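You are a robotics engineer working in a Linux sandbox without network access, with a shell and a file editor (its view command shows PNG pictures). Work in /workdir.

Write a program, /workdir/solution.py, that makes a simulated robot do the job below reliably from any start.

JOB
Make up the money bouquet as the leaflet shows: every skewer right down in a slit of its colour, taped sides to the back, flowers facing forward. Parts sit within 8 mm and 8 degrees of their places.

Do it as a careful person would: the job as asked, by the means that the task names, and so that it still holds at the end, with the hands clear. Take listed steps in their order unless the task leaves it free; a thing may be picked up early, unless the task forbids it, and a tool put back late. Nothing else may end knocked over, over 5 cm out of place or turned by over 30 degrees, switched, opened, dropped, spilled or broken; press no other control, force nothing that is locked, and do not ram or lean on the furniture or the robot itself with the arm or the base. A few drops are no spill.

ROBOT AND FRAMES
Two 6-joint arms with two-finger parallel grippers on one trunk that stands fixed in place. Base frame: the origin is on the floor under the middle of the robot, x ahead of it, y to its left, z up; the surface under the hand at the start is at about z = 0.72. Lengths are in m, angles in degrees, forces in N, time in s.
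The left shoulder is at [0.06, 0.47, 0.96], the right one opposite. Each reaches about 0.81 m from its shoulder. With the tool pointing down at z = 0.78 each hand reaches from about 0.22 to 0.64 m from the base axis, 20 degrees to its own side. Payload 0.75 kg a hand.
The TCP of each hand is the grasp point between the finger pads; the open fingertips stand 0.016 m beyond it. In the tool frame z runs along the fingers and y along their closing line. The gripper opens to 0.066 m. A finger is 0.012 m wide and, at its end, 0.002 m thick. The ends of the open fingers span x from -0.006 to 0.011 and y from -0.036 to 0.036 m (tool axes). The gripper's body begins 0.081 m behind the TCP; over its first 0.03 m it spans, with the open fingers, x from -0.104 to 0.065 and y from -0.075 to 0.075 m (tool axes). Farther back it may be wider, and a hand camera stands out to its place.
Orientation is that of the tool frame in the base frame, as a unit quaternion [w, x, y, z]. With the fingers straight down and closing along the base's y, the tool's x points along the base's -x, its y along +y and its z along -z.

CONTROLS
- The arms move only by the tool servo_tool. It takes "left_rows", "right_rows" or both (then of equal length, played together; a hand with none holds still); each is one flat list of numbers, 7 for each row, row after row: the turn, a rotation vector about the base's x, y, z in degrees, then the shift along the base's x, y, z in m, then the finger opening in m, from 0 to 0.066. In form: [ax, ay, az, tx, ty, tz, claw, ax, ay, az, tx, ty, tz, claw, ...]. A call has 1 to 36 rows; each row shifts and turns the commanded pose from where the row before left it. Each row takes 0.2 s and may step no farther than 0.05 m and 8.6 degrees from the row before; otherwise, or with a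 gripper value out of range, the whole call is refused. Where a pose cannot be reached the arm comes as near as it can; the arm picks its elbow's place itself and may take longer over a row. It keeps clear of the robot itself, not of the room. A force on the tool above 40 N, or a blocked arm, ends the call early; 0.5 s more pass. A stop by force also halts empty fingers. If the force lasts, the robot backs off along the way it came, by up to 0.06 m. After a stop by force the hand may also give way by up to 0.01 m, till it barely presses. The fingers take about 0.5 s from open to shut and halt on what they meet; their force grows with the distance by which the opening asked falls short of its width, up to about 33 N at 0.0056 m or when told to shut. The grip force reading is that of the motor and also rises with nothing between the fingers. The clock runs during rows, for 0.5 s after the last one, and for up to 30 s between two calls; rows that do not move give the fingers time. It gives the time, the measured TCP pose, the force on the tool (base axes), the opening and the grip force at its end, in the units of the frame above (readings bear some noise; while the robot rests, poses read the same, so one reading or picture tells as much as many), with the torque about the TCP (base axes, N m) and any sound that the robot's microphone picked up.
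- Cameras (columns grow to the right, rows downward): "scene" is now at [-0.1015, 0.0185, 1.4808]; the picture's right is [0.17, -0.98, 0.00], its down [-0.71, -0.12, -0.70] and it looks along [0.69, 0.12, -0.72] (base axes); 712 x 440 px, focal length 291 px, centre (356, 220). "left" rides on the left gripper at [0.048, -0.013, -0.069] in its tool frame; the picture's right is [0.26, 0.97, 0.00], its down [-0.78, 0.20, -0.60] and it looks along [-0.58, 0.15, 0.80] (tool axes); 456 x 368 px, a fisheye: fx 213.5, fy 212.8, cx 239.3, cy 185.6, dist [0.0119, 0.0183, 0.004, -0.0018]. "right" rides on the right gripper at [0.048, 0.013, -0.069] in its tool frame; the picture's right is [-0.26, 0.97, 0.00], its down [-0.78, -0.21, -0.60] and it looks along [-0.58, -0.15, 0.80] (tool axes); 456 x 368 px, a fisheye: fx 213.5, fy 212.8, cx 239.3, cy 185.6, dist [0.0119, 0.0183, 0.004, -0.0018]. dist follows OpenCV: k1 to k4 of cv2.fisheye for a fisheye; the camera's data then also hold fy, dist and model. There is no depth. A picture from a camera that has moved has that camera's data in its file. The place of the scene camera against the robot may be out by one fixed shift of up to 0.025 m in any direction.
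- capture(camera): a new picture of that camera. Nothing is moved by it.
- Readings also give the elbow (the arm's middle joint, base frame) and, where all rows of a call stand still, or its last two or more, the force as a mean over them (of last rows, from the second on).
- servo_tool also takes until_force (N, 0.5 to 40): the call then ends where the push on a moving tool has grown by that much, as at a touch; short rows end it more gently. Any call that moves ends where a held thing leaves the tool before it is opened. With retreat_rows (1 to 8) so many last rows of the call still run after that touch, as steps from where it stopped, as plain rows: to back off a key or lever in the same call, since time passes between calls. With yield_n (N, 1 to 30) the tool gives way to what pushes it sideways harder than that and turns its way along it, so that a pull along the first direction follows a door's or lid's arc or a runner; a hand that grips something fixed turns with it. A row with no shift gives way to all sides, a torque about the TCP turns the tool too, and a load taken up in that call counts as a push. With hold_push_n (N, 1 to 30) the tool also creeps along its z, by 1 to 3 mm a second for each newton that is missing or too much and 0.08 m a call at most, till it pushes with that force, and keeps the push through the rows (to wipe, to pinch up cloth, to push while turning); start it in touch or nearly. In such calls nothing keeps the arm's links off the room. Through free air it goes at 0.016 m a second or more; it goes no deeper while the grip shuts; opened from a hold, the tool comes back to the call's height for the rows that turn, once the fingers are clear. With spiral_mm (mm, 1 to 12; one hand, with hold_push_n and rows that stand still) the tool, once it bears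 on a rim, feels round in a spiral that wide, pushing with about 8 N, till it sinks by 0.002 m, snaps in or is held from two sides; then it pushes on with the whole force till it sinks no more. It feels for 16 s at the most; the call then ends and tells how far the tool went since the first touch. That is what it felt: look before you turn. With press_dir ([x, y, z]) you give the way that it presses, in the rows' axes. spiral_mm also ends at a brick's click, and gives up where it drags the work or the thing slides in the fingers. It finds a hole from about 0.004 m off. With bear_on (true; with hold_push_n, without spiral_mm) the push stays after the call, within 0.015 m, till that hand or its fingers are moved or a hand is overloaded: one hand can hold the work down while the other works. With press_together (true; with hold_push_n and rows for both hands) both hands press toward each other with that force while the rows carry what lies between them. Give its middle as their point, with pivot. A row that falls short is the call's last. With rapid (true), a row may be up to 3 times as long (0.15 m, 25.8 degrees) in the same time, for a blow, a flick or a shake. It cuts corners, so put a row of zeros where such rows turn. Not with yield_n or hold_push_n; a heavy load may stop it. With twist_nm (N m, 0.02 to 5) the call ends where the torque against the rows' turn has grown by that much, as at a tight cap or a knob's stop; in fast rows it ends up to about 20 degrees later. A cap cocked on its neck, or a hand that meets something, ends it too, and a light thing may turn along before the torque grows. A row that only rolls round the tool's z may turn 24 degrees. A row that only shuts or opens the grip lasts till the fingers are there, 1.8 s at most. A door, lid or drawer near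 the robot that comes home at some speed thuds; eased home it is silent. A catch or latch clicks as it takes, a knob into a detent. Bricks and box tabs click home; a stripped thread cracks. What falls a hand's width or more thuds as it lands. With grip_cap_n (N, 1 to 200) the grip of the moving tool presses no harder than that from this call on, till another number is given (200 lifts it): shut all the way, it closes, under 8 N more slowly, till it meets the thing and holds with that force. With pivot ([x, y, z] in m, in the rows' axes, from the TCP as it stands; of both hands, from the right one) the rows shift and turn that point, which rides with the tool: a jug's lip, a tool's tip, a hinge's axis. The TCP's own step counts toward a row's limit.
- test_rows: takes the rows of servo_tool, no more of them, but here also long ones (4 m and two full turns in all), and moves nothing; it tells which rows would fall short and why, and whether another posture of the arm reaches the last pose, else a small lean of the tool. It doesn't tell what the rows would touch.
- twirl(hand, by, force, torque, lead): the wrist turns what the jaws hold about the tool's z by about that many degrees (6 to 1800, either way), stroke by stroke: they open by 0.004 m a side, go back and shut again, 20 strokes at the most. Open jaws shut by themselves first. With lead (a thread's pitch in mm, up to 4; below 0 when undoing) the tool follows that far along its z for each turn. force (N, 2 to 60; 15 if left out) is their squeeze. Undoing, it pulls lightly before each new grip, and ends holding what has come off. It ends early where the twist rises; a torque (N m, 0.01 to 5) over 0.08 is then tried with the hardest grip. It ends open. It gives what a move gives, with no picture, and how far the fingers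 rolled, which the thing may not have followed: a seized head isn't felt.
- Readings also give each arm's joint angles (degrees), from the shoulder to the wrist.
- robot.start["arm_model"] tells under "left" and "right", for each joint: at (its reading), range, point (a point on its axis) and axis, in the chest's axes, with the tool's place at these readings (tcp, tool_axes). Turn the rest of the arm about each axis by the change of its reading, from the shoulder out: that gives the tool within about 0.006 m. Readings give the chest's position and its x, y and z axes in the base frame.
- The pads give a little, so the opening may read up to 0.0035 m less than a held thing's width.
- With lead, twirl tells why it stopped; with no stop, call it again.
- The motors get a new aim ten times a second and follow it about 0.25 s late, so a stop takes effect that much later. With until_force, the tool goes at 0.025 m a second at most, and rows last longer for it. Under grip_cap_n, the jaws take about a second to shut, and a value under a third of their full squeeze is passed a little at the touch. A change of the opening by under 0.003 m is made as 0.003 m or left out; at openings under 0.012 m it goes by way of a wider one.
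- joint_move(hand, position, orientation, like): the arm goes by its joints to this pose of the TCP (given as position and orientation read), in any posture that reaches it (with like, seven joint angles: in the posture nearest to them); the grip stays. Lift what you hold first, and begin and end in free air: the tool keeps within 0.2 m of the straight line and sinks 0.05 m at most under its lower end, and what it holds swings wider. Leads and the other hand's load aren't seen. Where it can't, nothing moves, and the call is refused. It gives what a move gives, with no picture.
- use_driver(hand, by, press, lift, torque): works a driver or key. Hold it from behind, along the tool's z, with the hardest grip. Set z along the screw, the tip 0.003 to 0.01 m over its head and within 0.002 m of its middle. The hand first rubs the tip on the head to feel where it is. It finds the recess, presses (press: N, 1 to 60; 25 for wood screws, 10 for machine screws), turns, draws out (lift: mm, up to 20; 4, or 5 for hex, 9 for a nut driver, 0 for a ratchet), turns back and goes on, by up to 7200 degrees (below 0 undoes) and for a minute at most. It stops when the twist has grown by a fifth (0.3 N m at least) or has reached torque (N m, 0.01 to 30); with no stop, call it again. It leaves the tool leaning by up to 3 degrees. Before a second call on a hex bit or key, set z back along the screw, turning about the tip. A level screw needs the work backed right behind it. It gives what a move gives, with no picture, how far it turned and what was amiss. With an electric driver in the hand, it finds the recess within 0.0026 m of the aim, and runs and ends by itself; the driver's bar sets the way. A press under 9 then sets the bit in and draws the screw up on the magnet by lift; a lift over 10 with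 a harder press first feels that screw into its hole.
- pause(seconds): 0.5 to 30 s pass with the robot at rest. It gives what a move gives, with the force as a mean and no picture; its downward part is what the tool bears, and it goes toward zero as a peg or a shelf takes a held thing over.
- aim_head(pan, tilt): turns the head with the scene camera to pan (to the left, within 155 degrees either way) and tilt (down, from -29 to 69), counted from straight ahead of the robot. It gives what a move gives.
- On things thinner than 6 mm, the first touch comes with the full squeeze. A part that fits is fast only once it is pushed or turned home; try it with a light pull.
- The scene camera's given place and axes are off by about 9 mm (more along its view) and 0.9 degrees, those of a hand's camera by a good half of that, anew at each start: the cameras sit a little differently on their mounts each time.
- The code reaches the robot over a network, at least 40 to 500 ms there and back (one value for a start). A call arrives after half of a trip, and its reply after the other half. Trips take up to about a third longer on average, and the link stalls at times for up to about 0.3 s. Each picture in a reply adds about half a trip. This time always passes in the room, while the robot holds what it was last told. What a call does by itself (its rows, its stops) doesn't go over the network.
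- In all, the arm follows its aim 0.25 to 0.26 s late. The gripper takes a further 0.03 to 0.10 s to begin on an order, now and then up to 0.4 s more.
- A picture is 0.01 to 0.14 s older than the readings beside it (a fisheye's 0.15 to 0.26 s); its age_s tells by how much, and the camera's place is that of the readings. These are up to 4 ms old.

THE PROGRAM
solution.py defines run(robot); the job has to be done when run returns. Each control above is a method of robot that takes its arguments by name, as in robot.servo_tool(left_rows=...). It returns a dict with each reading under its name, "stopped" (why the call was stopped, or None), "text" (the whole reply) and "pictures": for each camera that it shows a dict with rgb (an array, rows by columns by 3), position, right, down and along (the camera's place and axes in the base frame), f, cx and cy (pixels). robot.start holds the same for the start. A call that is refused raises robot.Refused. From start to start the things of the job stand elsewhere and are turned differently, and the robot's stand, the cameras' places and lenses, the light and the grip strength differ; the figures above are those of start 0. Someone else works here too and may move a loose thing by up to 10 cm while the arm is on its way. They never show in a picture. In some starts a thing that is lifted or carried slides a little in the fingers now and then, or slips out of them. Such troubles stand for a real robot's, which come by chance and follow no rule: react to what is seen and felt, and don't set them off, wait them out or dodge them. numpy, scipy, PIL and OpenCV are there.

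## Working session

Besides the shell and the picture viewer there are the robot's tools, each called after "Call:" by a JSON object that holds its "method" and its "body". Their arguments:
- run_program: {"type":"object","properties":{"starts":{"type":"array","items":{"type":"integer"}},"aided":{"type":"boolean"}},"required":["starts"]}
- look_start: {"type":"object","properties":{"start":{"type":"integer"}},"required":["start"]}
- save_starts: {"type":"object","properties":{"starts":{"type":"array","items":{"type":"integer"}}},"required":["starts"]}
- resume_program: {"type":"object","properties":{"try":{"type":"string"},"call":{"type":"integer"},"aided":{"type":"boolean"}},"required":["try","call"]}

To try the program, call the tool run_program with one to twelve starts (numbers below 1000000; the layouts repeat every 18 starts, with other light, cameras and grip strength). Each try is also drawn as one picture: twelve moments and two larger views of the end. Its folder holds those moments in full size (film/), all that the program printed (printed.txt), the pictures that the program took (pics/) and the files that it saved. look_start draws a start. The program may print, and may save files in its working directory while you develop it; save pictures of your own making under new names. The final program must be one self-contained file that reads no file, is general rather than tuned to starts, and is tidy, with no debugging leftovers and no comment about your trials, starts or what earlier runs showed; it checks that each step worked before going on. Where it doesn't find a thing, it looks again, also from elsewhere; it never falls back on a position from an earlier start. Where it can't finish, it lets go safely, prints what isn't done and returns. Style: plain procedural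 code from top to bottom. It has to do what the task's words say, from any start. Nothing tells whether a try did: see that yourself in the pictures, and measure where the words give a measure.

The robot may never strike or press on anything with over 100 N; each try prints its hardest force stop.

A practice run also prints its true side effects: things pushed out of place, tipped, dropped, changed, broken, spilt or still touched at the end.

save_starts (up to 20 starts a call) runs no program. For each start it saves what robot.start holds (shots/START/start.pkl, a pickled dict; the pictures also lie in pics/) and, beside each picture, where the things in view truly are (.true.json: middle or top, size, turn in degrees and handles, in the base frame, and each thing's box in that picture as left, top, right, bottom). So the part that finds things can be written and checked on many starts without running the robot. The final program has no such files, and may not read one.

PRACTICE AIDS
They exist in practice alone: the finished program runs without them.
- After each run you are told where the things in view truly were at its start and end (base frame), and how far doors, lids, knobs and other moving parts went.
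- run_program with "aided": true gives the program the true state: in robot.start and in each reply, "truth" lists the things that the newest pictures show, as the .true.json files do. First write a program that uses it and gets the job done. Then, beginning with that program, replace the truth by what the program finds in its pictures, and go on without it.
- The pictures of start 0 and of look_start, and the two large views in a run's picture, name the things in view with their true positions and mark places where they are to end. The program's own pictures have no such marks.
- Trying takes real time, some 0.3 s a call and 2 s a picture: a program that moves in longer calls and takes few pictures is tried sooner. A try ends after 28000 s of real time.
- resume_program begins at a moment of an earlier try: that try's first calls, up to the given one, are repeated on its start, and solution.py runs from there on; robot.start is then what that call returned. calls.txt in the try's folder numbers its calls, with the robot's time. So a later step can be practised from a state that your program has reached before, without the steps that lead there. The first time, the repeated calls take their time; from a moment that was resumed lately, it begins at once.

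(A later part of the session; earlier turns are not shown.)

```bash
cd /workdir && cat src/a_head.py src/b_move.py src/d_room.py
```

```text
"""Make up the money bouquet: every skewer goes, face forward, into the slit of its colour."""
from itertools import combinations, product

import cv2
import numpy as np
from scipy import ndimage
from scipy.optimize import least_squares
from scipy.sparse.csgraph import dijkstra
from scipy.spatial import cKDTree
from scipy.spatial.distance import cdist
from scipy.spatial.transform import Rotation

HANDS = ('left', 'right')
SIDE = {'left': 1.0, 'right': -1.0}
OTHER = {'left': 'right', 'right': 'left'}
UP = np.array([0.0, 0.0, 1.0])
RANDOM = np.random.default_rng(1)

# Everything that is learnt while the program runs.
W = {}


class Trouble(Exception):
    """A step did not work out."""


# ---------------------------------------------------------------- geometry

def turn(axis, angle):
    """Rotation(s) by angle (radians) about x, y or z (axis 0, 1, 2)."""
    angle = np.asarray(angle, float)
    i, j = (axis + 1) % 3, (axis + 2) % 3
    R = np.zeros(angle.shape + (3, 3))
    R[..., axis, axis] = 1
    R[..., i, i] = R[..., j, j] = np.cos(angle)
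    R[..., j, i] = np.sin(angle)
    R[..., i, j] = -R[..., j, i]
    return R


def spin(axis, degrees):
    return turn(axis, np.radians(degrees))


def frame(R=np.eye(3), p=(0, 0, 0)):
    T = np.eye(4)
    T[:3, :3], T[:3, 3] = R, p
    return T


def inverse(T):
    return frame(T[:3, :3].T, -T[:3, :3].T @ T[:3, 3])


def apply(T, points):
    return np.asarray(points, float) @ T[:3, :3].T + T[:3, 3]


def shifted(T, step):
    return frame(T[:3, :3], T[:3, 3] + step)


def nudge(x):
    """The frame of a small motion: rotation vector, then shift."""
    return frame(cv2.Rodrigues(np.array(x[:3], float))[0], x[3:6])


def rotvec(R):
    return Rotation.from_matrix(R).as_rotvec()


def gap(A, B):
    """The small motion, in A's axes, that takes frame A to frame B."""
    D = inverse(A) @ B
    return np.r_[rotvec(D[:3, :3]), D[:3, 3]]


def unit(v):
    v = np.asarray(v, float)
    return v / (np.linalg.norm(v, axis=-1, keepdims=True) + 1e-12)


def norm(v):
    return np.linalg.norm(v, axis=-1)


# ---------------------------------------------------------------- arms

UPPER_ARM, FOREARM, HAND_LENGTH = np.array([0.06, 0, 0.3]), 0.3, 0.1996
JOINT_LOW = np.radians([-170, -98, 20, -168, -100, -168])
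JOINT_HIGH = np.radians([170, 68, 170, 168, 120, 168])
LEAST_BEND = np.radians(12)
LEVEL = np.array([[0, 0, 1.0], [0, 1, 0], [-1, 0, 0]])


def shoulder(hand):
    return np.array([0.06, 0.47 * SIDE[hand], 0.96])


def links(hand, q):
    """Tool rotation, TCP, wrist, elbow and the crook of the upper arm, for one or many postures."""
    q, s = np.asarray(q), SIDE[hand]
    upper = turn(2, -s * q[..., 0]) @ turn(1, q[..., 1])
    fore = upper @ turn(1, q[..., 2] - np.pi / 2)
    palm = fore @ turn(0, -s * q[..., 3]) @ turn(1, q[..., 4]) @ turn(0, -s * q[..., 5])
    elbow = shoulder(hand) + upper @ UPPER_ARM
    wrist = elbow + FOREARM * fore[..., 0]
    return palm @ LEVEL, wrist + HAND_LENGTH * palm[..., 0], wrist, elbow, elbow - UPPER_ARM[0] * upper[..., 0]


def forward(hand, q):
    return frame(*links(hand, q)[:2])


def solve(hand, T, bend):
    """The posture with the wrist bent this way (1 or -1) that gives a tool pose; None beyond the arm's length."""
    s, upper = SIDE[hand], norm(UPPER_ARM)
    palm = T[:3, :3] @ LEVEL.T
    w = T[:3, 3] - HAND_LENGTH * palm[:, 0] - shoulder(hand)
    d = norm(w)
    if not 0.05 < d < upper + FOREARM - 1e-4:
        return None
    heading, rise = np.arctan2(w[1], w[0]), np.arctan2(w[2], np.hypot(w[0], w[1]))
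    a = np.arccos((upper ** 2 + d * d - FOREARM ** 2) / (2 * upper * d))
    b = np.arccos((FOREARM ** 2 + d * d - upper ** 2) / (2 * FOREARM * d))
    q2 = np.pi / 2 - rise - a - np.arctan2(UPPER_ARM[0], UPPER_ARM[2])
    M = (turn(2, heading) @ turn(1, b - rise)).T @ palm
    return np.array([-s * heading, q2, b - rise + np.pi / 2 - q2, -s * np.arctan2(bend * M[1, 0], -bend * M[2, 0]),
                     bend * np.arccos(np.clip(M[0, 0], -1, 1)), -s * np.arctan2(bend * M[0, 1], bend * M[0, 2])])


def in_range(hand, q, slack=0):
    """Whether postures lie well within the joints' ranges, with the wrist not straight."""
    motor = q - W['offset'][hand]
    return np.all((motor > JOINT_LOW - slack) & (motor < JOINT_HIGH + slack), -1) & (abs(motor[..., 4]) > LEAST_BEND - slack)


def posture(hand, T, bend, slack=0):
    """The posture for a tool pose, or None if the arm cannot take it."""
    q = solve(hand, T, bend)
    return q if q is not None and in_range(hand, q, slack) and (q[4] - W['offset'][hand][4]) * bend > 0 else None


def aimed(heading, pitch, roll=0.0):
    """Tool rotation: fingers towards heading, pitched down; at roll 0 the camera is under them."""
    return spin(2, heading) @ spin(1, pitch) @ spin(0, roll) @ LEVEL


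def read_pose(reply, hand):
    w, x, y, z = reply[hand + '_orientation']
    return frame(Rotation.from_quat([x, y, z, w]).as_matrix(), reply[hand + '_position'])


def read_joints(reply, hand):
    """The motors' angles, refined with the more finely given TCP position."""
    q = np.radians(np.delete(reply[hand + '_joint angles'], 2))
    tcp = links(hand, np.vstack([q, q + 1e-5 * np.eye(6)]))[1]
    J = (tcp[1:] - tcp[0]).T / 1e-5
    return q + J.T @ np.linalg.solve(J @ J.T + 0.05 * np.eye(3), reply[hand + '_position'] - tcp[0])


# ---------------------------------------------------------------- cameras

def given_camera(pic):
    u, _, v = np.linalg.svd(np.array([pic['right'], pic['down'], pic['along']]).T)
    return frame(u @ v, pic['position'])


def lens_factor(pic, angle):
    k, a2 = pic['dist'], angle * angle
    return 1 + a2 * (k[0] + a2 * (k[1] + a2 * (k[2] + a2 * k[3])))


def project(pic, points, camera=None):
    """Pixels of points, seen from the picture's camera or from the given camera pose."""
    camera = pic['camera'] if camera is None else camera
    P = (np.asarray(points, float) - camera[:3, 3]) @ camera[:3, :3]
    if pic.get('dist') is None:
        scale = 1 / np.maximum(P[..., 2], 1e-3)
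    else:
        r = np.hypot(P[..., 0], P[..., 1]) + 1e-12
        angle = np.arctan2(r, P[..., 2])
        scale = angle * lens_factor(pic, np.minimum(angle, 1.6)) / r
    return np.stack([pic['cx'] + pic['f'] * scale * P[..., 0],
                     pic['cy'] + pic.get('fy', pic['f']) * scale * P[..., 1]], -1)


def rays(pic, pixels):
    """Unit directions, in the base frame, through pixels."""
    pixels = np.asarray(pixels, float)
    x, y = (pixels[..., 0] - pic['cx']) / pic['f'], (pixels[..., 1] - pic['cy']) / pic.get('fy', pic['f'])
    r = np.hypot(x, y) + 1e-12
    angle = np.arctan(r)
    if pic.get('dist') is not None:
        for _ in range(8):
            angle = r / lens_factor(pic, angle)
    return np.stack([np.sin(angle) * x / r, np.sin(angle) * y / r, np.cos(angle)], -1) @ pic['camera'][:3, :3].T


def on_level(pic, pixels, height):
    """Where the rays through pixels meet a level plane."""
    d, origin = rays(pic, pixels), pic['camera'][:3, 3]
    return origin + d * ((height - origin[2]) / np.minimum(d[..., 2], -1e-3))[..., None]


def sample(image, pixels):
    """The image's values at pixels (any shape, ending in 2)."""
    flat = np.asarray(pixels, np.float32).reshape(-1, 2)
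    count = len(flat)
    flat = np.resize(flat, (count // 1024 + 1, 1024, 2))
    values = cv2.remap(image, flat, None, cv2.INTER_LINEAR, borderMode=cv2.BORDER_CONSTANT)
    return values.reshape((-1,) + image.shape[2:])[:count].reshape(np.shape(pixels)[:-1] + image.shape[2:])


# ---------------------------------------------------------------- moving

JOINT_STIFFNESS = np.array([80, 80, 80, 50, 40, 40])


def take_reply(reply):
    W['reply'] = reply
    for hand in HANDS:
        W['motors'][hand] = read_joints(reply, hand)


def joints(hand):
    """The arm's true posture."""
    return W['motors'][hand] + W['offset'][hand]


def tool(hand):
    return forward(hand, joints(hand))


def drag(hand, q):
    """By how much the arm's weight bends the joints from their commands, and by how much friction holds them back."""
    _, _, wrist, elbow, _ = links(hand, q)
    outward = turn(2, -SIDE[hand] * q[0])[:, 0]
    sag = np.array([0, (2.2 * wrist + 0.5 * elbow - 2.7 * shoulder(hand)) @ outward, 2.1 * (wrist - elbow) @ outward, 0, 0, 0])
    return np.radians(sag), np.radians([0.15, max(0.3, 0.75 * sag[1]), 0.5, 0.22, 0.25, 0.2])


def command_for(hand, q, way):
    """The command that brings the arm to rest at posture q when its joints come from the given ways."""
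    sag, friction = drag(hand, q)
    return q - W['offset'][hand] + friction * way - sag + W['trim'][hand]


def play(hand, commands, claw=None, rest=1, **options):
    """Run through joint commands as rows; False if the robot stopped or fell short."""
    claw = W['claw'][hand] if claw is None else claw
    poses = [forward(hand, q) for q in [W['command'][hand]] + list(commands)]
    rows = [[*np.degrees(rotvec(B[:3, :3] @ A[:3, :3].T)), *(B[:3, 3] - A[:3, 3]), claw] for A, B in zip(poses, poses[1:])]
    rows += [[0, 0, 0, 0, 0, 0, claw]] * rest
    W['claw'][hand] = claw
    for first in range(0, len(rows), 36):
        flat = [float(value) for row in rows[first:first + 36] for value in row]
        reply = W['robot'].servo_tool(**{hand + '_rows': flat}, **options)
        take_reply(reply)
        if reply['stopped'] or any('out of reach' in key for key in reply):
            W['command'][hand] = W['motors'][hand]
            by_joints(hand, joints(hand))
            if 'left the tool' in (reply['stopped'] or '') and held(hand):
                lose(held(hand))
            return False
    if len(commands):
        W['command'][hand] = commands[-1]
    return True


def by_joints(hand, q):
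    """Go by the joints to a nearby posture. Unlike rows, this passes a straight wrist and sets the command afresh."""
    W['trim'][hand], W['way'][hand] = np.zeros(6), np.zeros(6)
    command = command_for(hand, q, 0)
    T = forward(hand, command)
    try:
        take_reply(W['robot'].joint_move(hand=hand, position=T[:3, 3].tolist(),
                                         orientation=np.roll(Rotation.from_matrix(T[:3, :3]).as_quat(), 1).tolist(),
                                         like=np.degrees(np.insert(command, 2, 0)).tolist()))
    except W['robot'].Refused:
        return False
    W['command'][hand] = W['motors'][hand] if W['reply']['stopped'] else command
    return not W['reply']['stopped']


def divide(hand, path, step):
    """Postures along a path, so close together that the tool goes no farther than step from one to the next."""
    out = [path[0]]
    for a, b in zip(path, path[1:]):
        R, tcp = links(hand, np.linspace(a, b, 9))[:2]
        angle = norm(rotvec(R[1:] @ R[:-1].transpose(0, 2, 1))).max() * 8
        count = int(max(norm(np.diff(tcp, axis=0)).max() * 8 / step, angle / (step * 3), abs(b - a).max() / (step * 4))) + 1
        out += list(np.linspace(a, b, count + 1)[1:])
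    return out


def lead_for(hand, q, force):
    """By how much the soft joints' commands must lead for the TCP to exert this force."""
    tcp = links(hand, np.vstack([q, q + 1e-5 * np.eye(6)]))[1]
    return (tcp[1:] - tcp[0]) @ force / 1e-5 / JOINT_STIFFNESS


def follow(hand, path, step=0.03, learn=0.7, force=np.zeros(3), **options):
    """Move from the present posture through the postures of path, allowing for friction and sag."""
    before = joints(hand)
    path, way, commands = divide(hand, [before] + list(path), step), W['way'][hand], []
    for a, b in zip(path, path[1:]):
        way = np.where(abs(b - a) > 2e-4, np.sign(b - a), way)
        commands.append(command_for(hand, b, way) + lead_for(hand, b, force))
    if not play(hand, divide(hand, [W['command'][hand]] + commands, 0.042)[1:], **options):
        return False
    W['way'][hand] = way
    W['trim'][hand] = np.clip(W['trim'][hand] + learn * (path[-1] - joints(hand)), -0.035, 0.035)
    return True


def straight(hand, q, T):
    """Postures that take the tool from posture q in a straight line to T; None if some are out of reach."""
    start = forward(hand, q)
    d = gap(start, T)
    count = int(max(norm(d[3:]) / 0.01, norm(d[:3]) / 0.06)) + 1
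    path = [posture(hand, start @ nudge(d * (k + 1) / count), np.sign(q[4]), 0.07) for k in range(count)]
    if any(p is None for p in path) or abs(np.diff([q] + path, axis=0)).max() > 0.6:
        return None
    return path


def glide(hand, T, step=0.012, **options):
    path = straight(hand, joints(hand), T)
    if path is None:
        raise Trouble('out of reach')
    return follow(hand, path, step, **options)


def creep(hand, step, point=(0, 0, 0), twist=(0, 0, 0)):
    """Shift the command by a small step and turn it about a point of the tool, both in the base's axes."""
    old, way = W['command'][hand], W['way'][hand]
    C = forward(hand, old)
    R = nudge([*twist, 0, 0, 0])[:3, :3] @ C[:3, :3]
    new = solve(hand, frame(R, apply(C, point) + step - R @ point), np.sign(old[4]))
    if new is None or abs(new - old).max() > 0.5:
        raise Trouble('out of reach')
    if abs(new[1] - old[1]) > 0.0008:
        # The shoulder follows a change of direction only once the command has crossed its friction.
        back = np.sign(new[1] - old[1]) - way[1]
        new[1] += 0.85 * back * drag(hand, new)[1][1]
        way[1] += back
    if not play(hand, divide(hand, [old, new], 0.005)[1:], rest=0):
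        raise Trouble('the hand met something')


def home_in(hand, T, heading, distances, point=(0, 0, 0), within=0.001):
    """Bring a point of the tool to its place in pose T by way of stops at these distances before it; gives the miss.

    The joints' friction stays the same as long as they keep going one way, so each step can correct the last.
    """
    for stop in (*distances, 0, 0, 0, 0):
        miss = apply(T, point) - stop * heading - apply(tool(hand), point)
        along = miss @ heading
        if not stop and norm(miss - along * heading) < within and along < 1.5 * within:
            break
        creep(hand, 0.8 * (miss - along * heading) + 0.9 * max(along, 0.3 * along) * heading, point,
              rotvec(T[:3, :3] @ tool(hand)[:3, :3].T) * (0.7 if stop > 0.003 else 0))
    note_trim(hand)
    return apply(tool(hand), point) - apply(T, point)


def note_trim(hand):
    """Take the command as the right one for where the arm now stands free."""
    error = W['command'][hand] - command_for(hand, joints(hand), W['way'][hand])
    W['trim'][hand] = np.clip(W['trim'][hand] + error, -0.02, 0.02)


def grip(hand, opening, **options):
    """Set the fingers; gives the opening that they come to."""
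    play(hand, [], opening, rest=3, **options)
    return W['reply'][hand + '_opening']


def unhidden(pic, tools, claws):
    """A mask of a picture that leaves out the fingers of both hands."""
    mask = np.ones(pic['image'].shape[:2], np.float32)
    for hand in HANDS:
        balls = hand_balls(hand, claws[hand])[:42]
< truncated lines 385-394 >
....asarray(pic['rgb'], np.float32), name
    if name in HANDS:
        pic['motors'] = W['motors'][name]
        pic['camera'] = tool(name) @ camera_in_tool(name)
        pic['open'] = unhidden(pic, {hand: tool(hand) for hand in HANDS}, {hand: W['reply'][hand + '_opening'] for hand in HANDS})
    else:
        pic['camera'], pic['open'] = given_camera(pic), np.ones(pic['image'].shape[:2], np.float32)
    return pic


def wake(robot):
    """Set up what is known from the first readings."""
    W.update(robot=robot, views=[], parts=[], racks=[], unexplored=[], last_seen={}, shadows={}, motors={})
    W.update(whites={hand: [] for hand in HANDS}, bound_for={hand: [] for hand in HANDS})
    take_reply(robot.start)
    W['claw'] = {hand: 0.066 for hand in HANDS}
    for key in ('offset', 'mount_error', 'trim', 'way'):
        W[key] = {hand: np.zeros(6) for hand in HANDS}
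    W['command'] = {hand: command_for(hand, joints(hand), 0) for hand in HANDS}
    W['mount'] = {hand: inverse(tool(hand)) @ given_camera(robot.start['pictures'][hand]) for hand in HANDS}


# ---------------------------------------------------------------- what stands in the way

# A part's frame has its origin at the skewer's point, z up the skewer and x towards the taped side.
# Each kind: its slit's colour, then length, start of the body, the body's width and its thickness.
KINDS = {'note': ('pink', 0.246, 0.094, 0.065, 0.004), 'wafers': ('yellow', 0.189, 0.09, 0.05, 0.015),
         'crackers': ('green', 0.167, 0.09, 0.05, 0.015), 'sweet': ('purple', 0.185, 0.09, 0.036, 0.015),
         'owl': ('black', 0.145, 0.06, 0.031, 0.004), 'greeting': ('blue', 0.132, 0.074, 0.058, 0.004),
         'red daisy': ('red', 0.12, 0.08, 0.04, 0.016), 'orange daisy': ('orange', 0.12, 0.08, 0.04, 0.016)}
PACKETS = ('wafers', 'crackers', 'sweet')
STICK_HALF = np.array([0.0012, 0.003])
SLIT_DEPTH, RACK_DEPTH = 0.033, 0.029
TABLE_DROP, RACK_DROP = 0.078, 0.044
DECK_CORNER = np.array([0.17, 1, 0.83])
WRAP_RIM = np.array([(160, 0, 204), (152, 41, 194), (143, 83, 179), (138, 138, 174), (129, 168, 168), (105, 182, 137),
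                     (81, 196, 107), (66, 208, 92), (50, 192, 79), (22, 167, 56), (0, 161, 50), (-19, 147, 46),
                     (-34, 125, 37), (-47, 82, 20), (-57, 50, 16), (-59, 0, 12)]) / 1000


def wrap_points():
    """The wrap's paper, which runs from the plate's edge out to its rim."""
    rim = np.array([np.interp(np.linspace(0, 15, 91), range(16), column) for column in WRAP_RIM.T]).T
    way = unit(rim * (1, 0.75, 0))
    edge = way / (((way[:, :1] / 0.042) ** 4 + (way[:, 1:2] / 0.057) ** 4) ** 0.25) + (0.004, 0, 0)
    half = np.concatenate([np.linspace(a, b, int(norm(b - a) / 0.005) + 2) for a, b in zip(edge, rim)])
    return np.vstack([half, half * (1, -1, 1)])


WRAP = cKDTree(wrap_points())


def box(T, low, high):
    return T @ frame(p=np.add(low, high) / 2), np.subtract(high, low) / 2


def part_boxes(kind, T):
    _, length, body, width, thickness = KINDS[kind]
    return [box(T, (*-STICK_HALF, 0), (*STICK_HALF, body)),
            box(T, (STICK_HALF[0] - thickness, -width / 2, body), (STICK_HALF[0], width / 2, length))]


def part_balls(kind, T):
    """Balls (x, y, z, radius) that fill a part."""
    _, length, body, width, thickness = KINDS[kind]
    r = thickness / 2 + 0.002
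    balls = [(0, 0, z, 0.003) for z in np.arange(0.003, body, 0.014)]
    balls += [(STICK_HALF[0] - thickness / 2, y, z, r) for y in np.linspace(r - width / 2, width / 2 - r, int(width / 0.02) + 2)
              for z in np.linspace(body + r, length - r, int((length - body) / 0.02) + 2)]
    return np.c_[apply(T, np.array(balls)[:, :3]), np.array(balls)[:, 3]]


def hand_balls(hand, claw):
    """Balls that fill the gripper, in the tool's frame."""
    balls = []
    for z, low, high, r in ((15, -3, 10, 2.2), (8, -5.5, 11.5, 3.4), (0, -8, 13, 4.8), (-10, -12.5, 16, 7),
                            (-21, -17, 19, 9), (-33, -23, 23, 12), (-49, -29, 32, 16), (-68, -24, 24, 16)):
        balls += [(x, side * (claw * 500 + r), z, r) for side in (-1, 1)
                  for x in np.linspace(low + r, high - r, 3 if z > -30 else 2)]
    balls += [(x, y, -88, 15) for x in (-9, 9) for y in np.linspace(-63, 63, 6)]
    balls += [(54, -13 * SIDE[hand], -80, 16), (34, -13 * SIDE[hand], -86, 11), (-55, 0, -122, 15), (0, 0, -122, 37),
              (0, 0, -158, 37)] + [(x, y, -117, 20) for x in (-84, -103) for y in (-6, 6)]
    return np.array(balls) / 1000


def arm_balls(hand, q, claw, load=None):
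    """Centres and radii of the balls that fill an arm, and what it holds, at each of some postures."""
    R, tcp, wrist, elbow, crook = links(hand, np.atleast_2d(q))
    balls = hand_balls(hand, claw) if load is None else np.vstack([hand_balls(hand, claw), load])
    arm = [wrist + (elbow - wrist) * t for t in np.linspace(0, 1, 7)]
    arm += [crook + (shoulder(hand) - crook) * t for t in (0, 0.2, 0.4)]
    centres = np.concatenate([np.stack(arm, 1), balls[:, :3] @ R.transpose(0, 2, 1) + tcp[:, None]], 1)
    return centres, np.r_[0.045, np.full(5, 0.042), np.full(4, 0.05), balls[:, 3]]


def add_part(kind, pose, sunk):
    W['parts'].append({'kind': kind, 'pose': pose, 'sunk': sunk, 'hand': None, 'slit': None, 'tried': []})
    W['shadows'].pop(kind, None)


def forget(part):
    """Give up a part's place. Where it stood stays an obstacle till it is found again."""
    W['last_seen'][part['kind']] = apply(pose_of(part), (0, 0, 0.09))
    if part['sunk']:
        W['shadows'][part['kind']] = part_boxes(part['kind'], part['pose'])
    W['parts'] = [other for other in W['parts'] if other is not part]


def lose(part):
    """Note that a part has left the fingers: it stays in the slit or rack that it stood in, or else it has fallen."""
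    hand = part['hand']
    if not part['sunk']:
        forget(part)
    part['hand'] = None
    let_go(hand, part['grasp']['claw'], 0.03 * bool(part['sunk']))
    raise Trouble('it has slipped out of the fingers')


def held(hand):
    return next((part for part in W['parts'] if part['hand'] == hand), None)


def pose_of(part):
    return tool(part['hand']) @ part['hold'] if part['hand'] else part['pose']


def load_of(hand):
    part = held(hand)
    return part and part_balls(part['kind'], part['hold'])


def furniture():
    """Boxes for the robot's deck and posts, the table, the foot in its cradle, and all that is behind and beside."""
    plate, base = W['plate'], np.eye(4)
    boxes = [box(base, (-1, -1, 0), DECK_CORNER), box(base, (-0.3, -0.15, 0), (0.03, 0.15, 1.7)),
             box(plate, (-1, -2, -1), (1, 2, -TABLE_DROP)), box(plate, (-0.04, -0.06, -0.1), (0.048, 0.06, 0)),
             box(plate, (-0.07, -0.094, -0.1), (0.07, 0.094, -0.02)), box(plate, (0.19, -0.24, -0.1), (1, 2, 0.2)),
             box(plate, (0.23, -0.24, 0), (1, 2, 0.42))]
    boxes += [box(frame(p=shoulder(hand)), (-0.06, -0.06, -0.2), (0.06, 0.06, 0)) for hand in HANDS]
    return boxes + W['racks'] + W['unexplored']


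def surroundings(hand=None, without=None, extra=()):
    """The obstacles: the furniture, the parts but for one and, for a hand, the other arm with what it holds.

    Unless a part is left out, the other arm also keeps the place where it is about to go.
    """
    boxes = sum(W['shadows'].values(), furniture()) + list(extra)
    for part in W['parts']:
        if part is not without and (not part['hand'] or hand and part['hand'] != hand):
            boxes += part_boxes(part['kind'], pose_of(part))
    if not hand:
        return obstacles(boxes, None, True)
    other = OTHER[hand]
    postures = [joints(other)] + W['bound_for'][other] * (without is None)
    centres, radii = arm_balls(other, postures, W['reply'][other + '_opening'])
    return obstacles(boxes, (centres.reshape(-1, 3), np.tile(radii, len(postures))), True)


def obstacles(boxes, arm=None, wrap=False):
    frames = np.array([inverse(T)[:3] for T, _ in boxes]).transpose(1, 0, 2).reshape(-1, 4)
    return np.float32(frames.T), np.float32([half for _, half in boxes]).T.ravel(), arm, wrap


def distance(points, scene):
    """How far points are from the nearest obstacle (at least as far as 0.1 m is told as 0.1 m)."""
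    frames, halves, arm, wrap = scene
    flat = np.float32(points).reshape(-1, 3)
    outside = np.maximum(abs(flat @ frames[:3] + frames[3]) - halves, 0) ** 2
    d = np.minimum(np.sqrt(outside.reshape(len(flat), 3, -1).sum(1).min(1)), 0.1)
    if wrap:
        d = np.minimum(d, WRAP.query(apply(inverse(W['plate']), flat), distance_upper_bound=0.075)[0])
    if arm is not None:
        d = np.minimum(d, (cdist(flat, arm[0]) - arm[1]).min(1))
    return d.reshape(np.shape(points)[:-1])


def clearance(hand, q, scene, claw, load=None):
    """How far an arm is from the obstacles at each of some postures."""
    centres, radii = arm_balls(hand, q, claw, load)
    # The robot keeps clear of its deck by its own readings, which lack the joints' offsets.
    read, sizes = arm_balls(hand, q - W['offset'][hand], claw)
    deck = (norm(np.maximum(read - DECK_CORNER, 0)) - sizes).min(1) - 0.013
    return np.minimum((distance(centres, scene) - radii).min(1), 3 * deck)


def hand_clearance(hand, poses, scene, claw):
    balls = hand_balls(hand, claw)
    return (distance(np.array([apply(T, balls[:, :3]) for T in poses]), scene) - balls[:, 3]).min()


# ---------------------------------------------------------------- finding a way

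JOINT_REACH = np.array([0.55, 0.55, 0.45, 0.18, 0.25, 0.12])


def overhang(hand, q, load):
    """How far a load strays, at each of some postures, from low over the table, where it could be found if it fell."""
    if load is None:
        return np.zeros(len(q))
    R, tcp = links(hand, q)[:2]
    x, _, z = apply(inverse(W['plate']), tcp + R @ load[:, :3].mean(0)).T
    return np.maximum.reduce([-0.16 - x, x - 0.12, z - 0.22, 0 * x])


def find_path(hand, goal, margin, slope):
    """Postures that lead to the goal, gaining a margin from all obstacles at this slope; None if no way is found."""
    start, scene, claw, load = joints(hand), surroundings(hand), W['reply'][hand + '_opening'], load_of(hand)
    at_ends = clearance(hand, [start, goal], scene, claw, load)
    leeway = overhang(hand, [start, goal], load).max() + 0.01 / slope - 0.01

    def free(q):
        room = np.minimum(*[c + slope * np.maximum(norm((q - end) * JOINT_REACH) - 0.01, 0) - 0.002
                            for c, end in zip(at_ends, (start, goal))])
        return (clearance(hand, q, scene, claw, load) > np.minimum(room, margin)) & (overhang(hand, q, load) < leeway)

    def passable(a, b):
        q = np.linspace(a, b, int(norm((b - a) * JOINT_REACH) / 0.012) + 3)
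        return free(q[2::5]).all() and free(q).all()

    nodes = [start, goal]
    for q in (start, goal):
        T = forward(hand, q)
        for step in (0.06 * UP, 0.15 * UP, -0.06 * T[:3, 2], (-0.06, 0, 0.03), (-0.1, 0, 0.12), 0.1 * (UP - T[:3, 2])):
            nodes.append(posture(hand, shifted(T, step), np.sign(q[4])))
    nodes, known = [q for q in nodes if q is not None], {}
    for spread in (0.12, 0.25, 0.4, 0.6):
        extra = start + (goal - start) * RANDOM.random((120, 1)) + RANDOM.normal(size=(120, 6)) * spread * (1, 1, 1, 1.5, 1.5, 1.5)
        extra = extra[in_range(hand, extra) & (links(hand, extra)[1][:, 0] > 0.15)]
        nodes += list(extra[free(extra)][:45]) if len(extra) else []
        Q = np.array(nodes)
        cost = norm((Q[:, None] - Q) * JOINT_REACH) + 0.03
        for (i, j), good in known.items():
            cost[i, j] = cost[j, i] = cost[i, j] * good
        for _ in range(120):
            before = dijkstra(cost, indices=1, return_predecessors=True)[1]
            if before[0] < 0:
                break
            way = [0]
            while way[-1] != 1:
                way.append(before[way[-1]])
            for i, j in zip(way, way[1:]):
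                if (i, j) not in known:
                    known[i, j] = passable(Q[i], Q[j])
                if not known[i, j]:
                    cost[i, j] = cost[j, i] = 0
                    break
            else:
                return list(Q[way])
    return None


def run_path(hand, path):
    """Follow a path by rows, but go by the joints where the wrist is nearly straight."""
    stops = []
    for a, b in zip(path, path[1:]):
        bend_a, bend_b = a[4] - W['offset'][hand][4], b[4] - W['offset'][hand][4]
        if bend_a * bend_b < 0 or abs(bend_a) < 0.7 * LEAST_BEND:
            enter, leave = (np.array([-1, 1]) * np.sign(bend_b) * LEAST_BEND - bend_a) / (bend_b - bend_a)
            if not follow(hand, stops + [a + (b - a) * max(enter, 0)], learn=0):
                return False
            for share in np.linspace(max(enter, 0), leave, int(abs(b - a).max() * (leave - max(enter, 0)) / 0.8) + 2)[1:]:
                if not by_joints(hand, a + (b - a) * share):
                    return False
            stops = []
        stops += [b, b]
    return follow(hand, stops[:-1])


def edge_clear(hand):
    """Edge away, in small steps, from whatever is close to the arm or its load."""
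    path, scene, claw, load = [joints(hand)], surroundings(hand), W['reply'][hand + '_opening'], load_of(hand)
    while len(path) < 16 and clearance(hand, path[-1], scene, claw, load)[0] < 0.02:
        options = path[-1] + np.vstack([np.zeros(6), unit(RANDOM.normal(size=(150, 6))) * 0.008 / JOINT_REACH])
        centres, radii = arm_balls(hand, options, claw, load)
        crowding = np.exp((radii - distance(centres, scene)) / 0.006).sum(1)
        path.append(options[(crowding + 1000 * ~in_range(hand, options, 0.07)).argmin()])
    if path[1:]:
        follow(hand, path[1:], 0.012, learn=0)


def step_aside(hand):
    """Go to some nearby posture with more room, from which another way may be found."""
    edge_clear(hand)
    start, scene, claw, load = joints(hand), surroundings(hand), W['reply'][hand + '_opening'], load_of(hand)
    options = start + RANDOM.normal(size=(300, 6)) * (0.2, 0.2, 0.2, 0.6, 0.4, 0.6)
    options = options[in_range(hand, options) & (options[:, 4] * start[4] > 0) & (links(hand, options)[1][:, 0] > 0.22)]
    for q in options[np.argsort(-np.minimum(clearance(hand, options, scene, claw, load), 0.06))][:4] if len(options) else ():
        path = find_path(hand, q, 0.02, 0.15)
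        if path:
            run_path(hand, path)
            return


def travel(hand, goal):
    """Take the arm to a posture round the obstacles."""
    margins = ((0.032, 0.35), (0.025, 0.2), (0.018, 0.2), (0.015, 0.15), (0.012, 0.1))[0 if held(hand) else 1:]
    for attempt in range(3):
        for margin, slope in margins[attempt:]:
            path = find_path(hand, goal, margin, slope)
            if path:
                if run_path(hand, path) and abs(joints(hand) - goal).max() < 0.1:
                    return
                break
        step_aside(hand)
    raise Trouble('no free way for the %s arm' % hand)
```

```bash
cd /workdir && cat src/i_handle.py src/j_job.py
```

```text
# ---------------------------------------------------------------- handling

GENTLE_GRIP, LIGHT_GRIP = 15, 6


def touch_down(hand):
    """Lower the fingertips till they rest lightly on what is under them."""
    height = tool(hand)[2, 3]
    for count in range(1, 8):
        creep(hand, UP * -0.002)
        if tool(hand)[2, 3] > height - 0.002 * count + 0.005:
            return


def close_on(part, hand, grasp, lightly=False):
    """Come up to a part and take hold of it; gives the part's pose in the tool's frame."""
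    T = squared_up(part, grasp) @ grasp['G']
    heading, short = approach(grasp, T), 0.005 * (grasp['style'] == 'tips')
    if (not glide(hand, shifted(T, -0.028 * heading))
            or norm(home_in(hand, shifted(T, -short * heading), heading, (0.022, 0.014, 0.006))) > 0.005):
        raise Trouble('the hand met something')
    if grasp['style'] == 'poke':
        return inverse(tool(hand)) @ raised(pose_of(part), POKE_GAP)
    if short:
        touch_down(hand)
    before, soft = squared_up(part, grasp), by_body(grasp) and KINDS[part['kind']][4] > 0.01
    grip(hand, 0.0, grip_cap_n=LIGHT_GRIP if lightly else GENTLE_GRIP if soft else 200)
    if grip(hand, 0.0) < (0.003 if soft else -1 if by_body(grasp) else 0.0015):
        raise Trouble('the fingers closed on nothing')
    # The pads square the part up and centre it between them.
    hold = inverse(tool(hand)) @ before
    squared = nudge([*np.cross(hold[:3, :3] @ grasp['G'][:3, 1], (0, 1, 0)), 0, 0, 0])[:3, :3] @ hold[:3, :3]
    spot = apply(grasp['G'], (0, 0, 0.007))
    return frame(squared, apply(hold, spot) * (1, 0, 1) - squared @ spot)


def by_body(grasp):
    return grasp['style'] == 'face'


def let_go(hand, opening, by):
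    """Open the fingers and draw them back."""
    grip(hand, opening, grip_cap_n=200)
    for share in (1, 0.5):
        path = straight(hand, joints(hand), backed(tool(hand), by * share))
        if path:
            follow(hand, path, 0.012, learn=0.3)
            return


def take(part, hand, grasp, lightly=False):
    """Take hold of a part that stands or lies."""
    part['tried'].append(grasp)
    grip(hand, grasp['claw'], grip_cap_n=200)
    way = way_to(part, hand, grasp, surroundings(without=part))
    if not way:
        raise Trouble('the grasp is out of reach')
    travel(hand, way[1])
    if not part['sunk'] and in_view(part, hand) and not glance(part, hand):
        raise Trouble('it is no longer where it was')
    try:
        part.update(hold=close_on(part, hand, grasp, lightly), hand=hand, last_hand=hand, grasp=grasp)
    except Trouble:
        let_go(hand, grasp['claw'], 0.04)
        raise


# Tilts and twists, in degrees, that free a jammed skewer, and the force along it meanwhile.
SHAKES = [(0, 0, 0), (0, 0, 0), (0, 1.5, 3), (0, -1.5, -3), (2, 0, 0), (-2, 0, 0), (0, 3, -3), (0, -3, 3)]
SHAKE_FORCE = 5


def slide(part, mouth, goal):
    """Move a held part along a slit till its point is at height goal over the mouth, or it jams; gives the height."""
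    hand, shakes, stalled = part['hand'], list(SHAKES), False
    height = apply(inverse(mouth), pose_of(part)[:3, 3])[2]
    sign = np.sign(goal - height)
    while shakes and (goal - height) * sign > 0.0015:
        step = sign * 0.003 if stalled else np.clip(goal - height, -0.009, 0.013)
        aim = mouth @ nudge([*np.radians(shakes[0]), 0, 0, 0]) @ frame(p=(0, 0, height + step))
        path = straight(hand, joints(hand), aim @ inverse(part['hold']))
        if path:
            follow(hand, path, 0.005, learn=0, force=stalled * sign * SHAKE_FORCE * mouth[:3, 2])
        before, height = height, apply(inverse(mouth), pose_of(part)[:3, 3])[2]
        stalled = (height - before) * sign < 0.002
        if stalled:
            shakes = shakes[1:] if abs(goal - height) > 0.0065 else []
    return height


def ease_off(hand):
    """Stop pushing."""
    follow(hand, [joints(hand)], learn=0)


def pick_up(part, hand, grasp):
    take(part, hand, grasp)
    mouth, depth = raised(pose_of(part), part['sunk']), part['sunk']
    if not depth:
        glide(hand, shifted(tool(hand), first_move(part)), 0.006, learn=0)
    elif slide(part, mouth, 0.018) < 0.005:
        slide(part, mouth, -depth)
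        ease_off(hand)
        part['hand'] = None
        let_go(hand, grasp['claw'], 0.04)
        raise Trouble('the skewer sticks in the rack')
    part['sunk'] = 0


def as_held(part):
    return dict(part['grasp'], G=inverse(part['hold']), real=True)


def measure_held(part, by_plate=False):
    """Measure how a part sits in the hand; a part that is gone is forgotten."""
    hand = part['hand']
    if examine(part, OTHER[hand], 0.005, 0.06, by_plate):
        return
    still_gripped = by_body(part['grasp']) or W['reply'][hand + '_opening'] > 0.0015
    if still_gripped and (find_in_hand(part) or find_in_hand(part)):
        raise Trouble('it has moved in the fingers')
    forget(part)
    raise Trouble('it is no longer in the hand')


def pass_on(part, takes):
    """Pass a part to the other hand, which is to take it by this grasp."""
    giver, taker = part['hand'], OTHER[part['hand']]
    place = meeting(part, giver, as_held(part), takes)
    if not place:
        raise Trouble('no place to pass it on')
    park(taker)
    travel(giver, place[2])
    grip(taker, takes['claw'], grip_cap_n=200)
    measure_held(part)
    T = pose_of(part) @ takes['G']
    way = manage(taker, [backed(T, 0.06), T], surroundings(without=part), takes['claw'], 0.01)
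    if not way or hands_apart(giver, as_held(part), takes) < 0.002:
        raise Trouble('the grasp is out of reach')
    travel(taker, way[1])
    try:
        hold, opening = close_on(part, taker, takes), part['grasp']['claw']
    except Trouble:
        let_go(taker, takes['claw'], 0.06)
        raise
    part.update(hand=taker, last_hand=taker, hold=hold, grasp=takes)
    let_go(giver, opening, 0.06)
    park(giver)


def tip_in(slit, part):
    """The skewer's point in the slit's frame."""
    return (inverse(slit_frame(slit)) @ pose_of(part))[:3, 3]


def over(part, slit, spot):
    """The tool's pose that holds a skewer parallel to a slit, with its point at this spot of the slit's frame."""
    return slit_frame(slit) @ frame(p=spot) @ inverse(part['hold'])


def line_up(part, slit, aim):
    """Bring the point close over a slit's mouth and measure it there against the marks; False if it is not seen."""
    hand = part['hand']
    glide(hand, over(part, slit, (*aim, 0.02)))
    home_in(hand, over(part, slit, (*aim, 0.009)), -slit_frame(slit)[:3, 2], (0.005,), part['hold'][:3, 3], 0.0015)
    return examine(part, OTHER[hand], 0.002, 0.025, by_plate=True, fine=0.0007)


def peck(part, slit, aim):
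    """Lower the point into the mouth under a light push, each time that it is well centred; False if it stays outside."""
    hand, S, lag = part['hand'], slit_frame(slit), 0
    tip = tip_in(slit, part)
    for count in range(16):
        miss = aim - tip[:2]
        if lag or tip[2] < 0.005 and (abs(miss) < np.array([0.0007, 0.0009]) * (1 + 0.1 * count)).all():
            step = np.r_[0.5 * miss * (tip[2] > 0), -0.003]
        else:
            step = np.r_[0.7 * miss, np.clip(0.0035 - tip[2], -0.003, 0.002 * (tip[2] < 0.002))]
        if not lag:
            note_trim(hand)
            pressed_from = tip[:2]
        creep(hand, S[:3, :3] @ step, part['hold'][:3, 3], rotvec(S[:3, :3] @ pose_of(part)[:3, :3].T) * 0.7 * (count == 0))
        before, tip = tip, tip_in(slit, part)
        if lag or step[2] == -0.003 and tip[2] < 0.002:
            lag = max(lag + tip[2] - before[2] + 0.003, 1e-6)
        if tip[2] < -0.006 or lag > (0.0055 if norm(tip[:2] - pressed_from) > 0.0018 else 0.012):
            break
    return tip[2] < -0.0045


def gone_in(part, slit):
    """Push a skewer on that seems to have found its slit; whether it is really in."""
    hold = part['hold']
    depth = -slide(part, slit_frame(slit), -0.017)
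    if depth < 0.0095:
        return False
    part.update(sunk=depth, slit=slit, pose=raised(slit_frame(slit), -depth))
    if by_body(part['grasp']):
        # A body may have turned in the fingers instead.
        ease_off(part['hand'])
        seen = examine(part, OTHER[part['hand']], 0.003, 0.04, by_plate=True, fine=0.0015) and runs_into(slit, pose_of(part))
        part['hold'] = hold
        return seen
    return True


def push(part, depth):
    """Push a held part down its slit, as far as depth or till it stops; then ease off and let go."""
    hand, S = part['hand'], slit_frame(part['slit'])
    if by_body(part['grasp']):
        grip(hand, 0.0, grip_cap_n=LIGHT_GRIP)
    depth = min(-slide(part, S, -depth - 0.003 * (depth > SLIT_DEPTH)), SLIT_DEPTH)
    ease_off(hand)
    part.update(pose=raised(S, -depth), hand=None, sunk=depth)
    let_go(hand, loose(part['kind'], part['grasp']), 0.05)


ASIDE = np.array([(0, 0), (0, 0), (0, 0), (1.5, 0), (-1.5, 0), (0, 2), (0, -2), (0, 0)]) / 1000


def put_in(part, slit):
    """Put a held part into a slit, with the other hand's camera looking on."""
    hand, S = part['hand'], slit_frame(slit)
    way = way_in(part, slit, hand, as_held(part), surroundings(without=part))
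    park(OTHER[hand])
    travel(hand, way[1])
    grip(OTHER[hand], 0.04, grip_cap_n=200)
    W['bound_for'][hand] = [solve(hand, over(part, slit, (0, 0, -way[2])), np.sign(way[1][4]))]
    measure_held(part, by_plate=True)
    for aside in ASIDE:
        way = way_in(part, slit, hand, as_held(part), surroundings(without=part))
        if not way:
            raise Trouble('the slit is out of reach')
        # A leaning slit's mouth is wider on the side that it leans to.
        aim = aside + (0, 0.0016 * np.sin(np.radians(SLITS[slit][4])))
        try:
            seen = line_up(part, slit, aim)
            entered = seen and peck(part, slit, aim) and gone_in(part, slit)
        except Trouble:
            if part['hand'] and tip_in(slit, part)[2] < 0.02:
                slide(part, S, 0.025)
                part.update(sunk=0, slit=None)
            raise
        doubtful = part['sunk'] or not seen
        # A skewer that cannot be drawn back is in the slit after all.
        if entered or slide(part, S, 0.025 if doubtful else 0.016) < 0.005:
            part.update(sunk=max(-tip_in(slit, part)[2], 0.001), slit=slit)
            push(part, way[2])
            return
        part.update(sunk=0, slit=None)
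        if doubtful:
            measure_held(part, by_plate=True)
    raise Trouble('the skewer does not find its slit')


def press_home(part):
    """Push a part on that is not right down, by a light grip or from on top."""
    ways = ways_to(part)
    if not ways:
        raise Trouble('it cannot be reached to press it home')
    _, hand, grasp = min(ways, key=lambda way: way[0] + 7 * way[2]['height'])
    park(OTHER[hand])
    take(part, hand, grasp, lightly=True)
    push(part, SLIT_DEPTH + 0.002)


def put_down(part):
    """Let go of a held part as low over a free spot of the table as the arm can bring it."""
    hand, claw, options = part['hand'], part['grasp']['claw'], []
    scene, load = surroundings(hand, without=part), load_of(hand)
    balls = np.vstack([load, hand_balls(hand, claw)])
    for _ in range(1500):
        R = aimed(*RANDOM.uniform((-90, 30, -180), (90, 90, 180)))
        middle, lowest = R @ load[:, :3].mean(0), (balls[:, :3] @ R[2] - balls[:, 3]).min()
        spot = apply(W['plate'], (*RANDOM.uniform((-0.18, -0.15), (-0.11, 0.15)), 0.008 - TABLE_DROP))
        q = posture(hand, frame(R, spot - (*middle[:2], lowest)), RANDOM.choice((1, -1)))
        if q is not None and clearance(hand, q, scene, claw, load)[0] > 0.006:
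            options.append((middle[2] - lowest, q))
    if not options:
        raise Trouble('there is no room to put it down')
    park(OTHER[hand])
    travel(hand, min(options, key=first)[1])
    forget(part)
    let_go(hand, claw, 0.06)


# ---------------------------------------------------------------- the job

def kind_for(slit):
    return next(kind for kind in KINDS if KINDS[kind][0] == SLITS[slit][0])


def part_for(slit):
    """The part that is in a slit, else the one that is held for it, else the foremost free one of its colour."""
    parts = [part for part in W['parts'] if part['kind'] == kind_for(slit) and part['slit'] in (slit, None)]
    return min(parts, key=lambda part: (part['slit'] is None, not part['hand'], len(part['tried']) // 3, part['pose'][0, 3]),
               default=None)


def fetch(part, slit):
    """Measure a free part and pick it up in the way that suits its slit."""
    hand = hand_for(part['pose'][:3, 3])
    park(OTHER[hand])
    grip(hand, 0.04, grip_cap_n=200)
    if not examine(part, hand, *((0.006, 0.03) if part['sunk'] else (0.005, 0.08))):
        forget(part)
        raise Trouble('it is not where it was')
    pick = best_pick(part, slit)
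    if not pick:
        part['tried'] += W['grasps'][part['kind']][:3]
        raise Trouble('there is no way to pick it up')
    park(OTHER[pick[1]])
    pick_up(part, pick[1], pick[2][0])


def carry_on(part, slit):
    """Put a held part into its slit, or pass it on if another grasp is better for that."""
    routes = onward(part, slit, part['hand'], as_held(part), 12)
    chain = next((chain for _, chain in routes if workable(part, part['hand'], chain)), None)
    if chain is None:
        raise Trouble('there is no way into the slit')
    if chain[1:]:
        pass_on(part, chain[1])
    else:
        put_in(part, slit)


def is_home(part):
    """Whether a part is seen to be right down in its slit."""
    hand = part['last_hand']
    park(OTHER[hand])
    grip(hand, 0.04, grip_cap_n=200)
    eyes = []
    for _ in range(5):
        depth = seen_depth(part, hand, eyes)
        if depth is not None:
            part['sunk'] = depth
            return depth > SLIT_DEPTH - 0.003
    forget(part)
    raise Trouble('it is not seen in its slit')


def fill(slit):
    """Get a part of the slit's colour right down into it; False if that does not work out."""
    troubles = 0
    for _ in range(30):
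        part, W['bound_for'] = part_for(slit), {hand: [] for hand in HANDS}
        try:
            if part is None or kind_for(slit) in W['last_seen']:
                if not search(kind_for(slit), []) and part is None:
                    break
            elif part['hand']:
                carry_on(part, slit)
            elif part['slit'] is None:
                fetch(part, slit)
            elif is_home(part):
                return True
            else:
                press_home(part)
        except Trouble as trouble:
            print('%s slit: %s' % (SLITS[slit][0], trouble))
            troubles += 1
            if troubles > 7:
                break
    return False


def free_hands():
    """Put down what is still held and take both hands away; False if that does not work out."""
    try:
        for part in filter(None, map(held, HANDS)):
            put_down(part)
        for hand in HANDS:
            park(hand)
    except Trouble as trouble:
        print('hands: %s' % trouble)
    return not any(map(held, HANDS))


def prepare():
    """Raise the hands, find the plate, calibrate the arms on it and find the parts."""
    for hand in HANDS:
        by_joints(hand, joints(hand))
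        follow(hand, [joints(hand) - (0, 0.22, 0, 0, 0, 0)], learn=0)
        grip(hand, 0.04)
    W['plate'] = find_plate()
    survey(learn_the_arms())


def run(robot):
    wake(robot)
    W['grasps'] = {kind: stick_grasps(kind) + face_grasps(kind) for kind in KINDS}
    undone = list(range(len(SLITS)))
    try:
        prepare()
        for slit in list(undone):
            if fill(slit) or free_hands() and fill(slit):
                undone.remove(slit)
            elif not free_hands():
                break
    except (Trouble, robot.Refused) as trouble:
        print('stopped: %s' % trouble)
    if 'plate' in W:
        free_hands()
    print('not done: the slits in ' + ', '.join(SLITS[slit][0] for slit in undone) if undone else 'the bouquet is made up')
```

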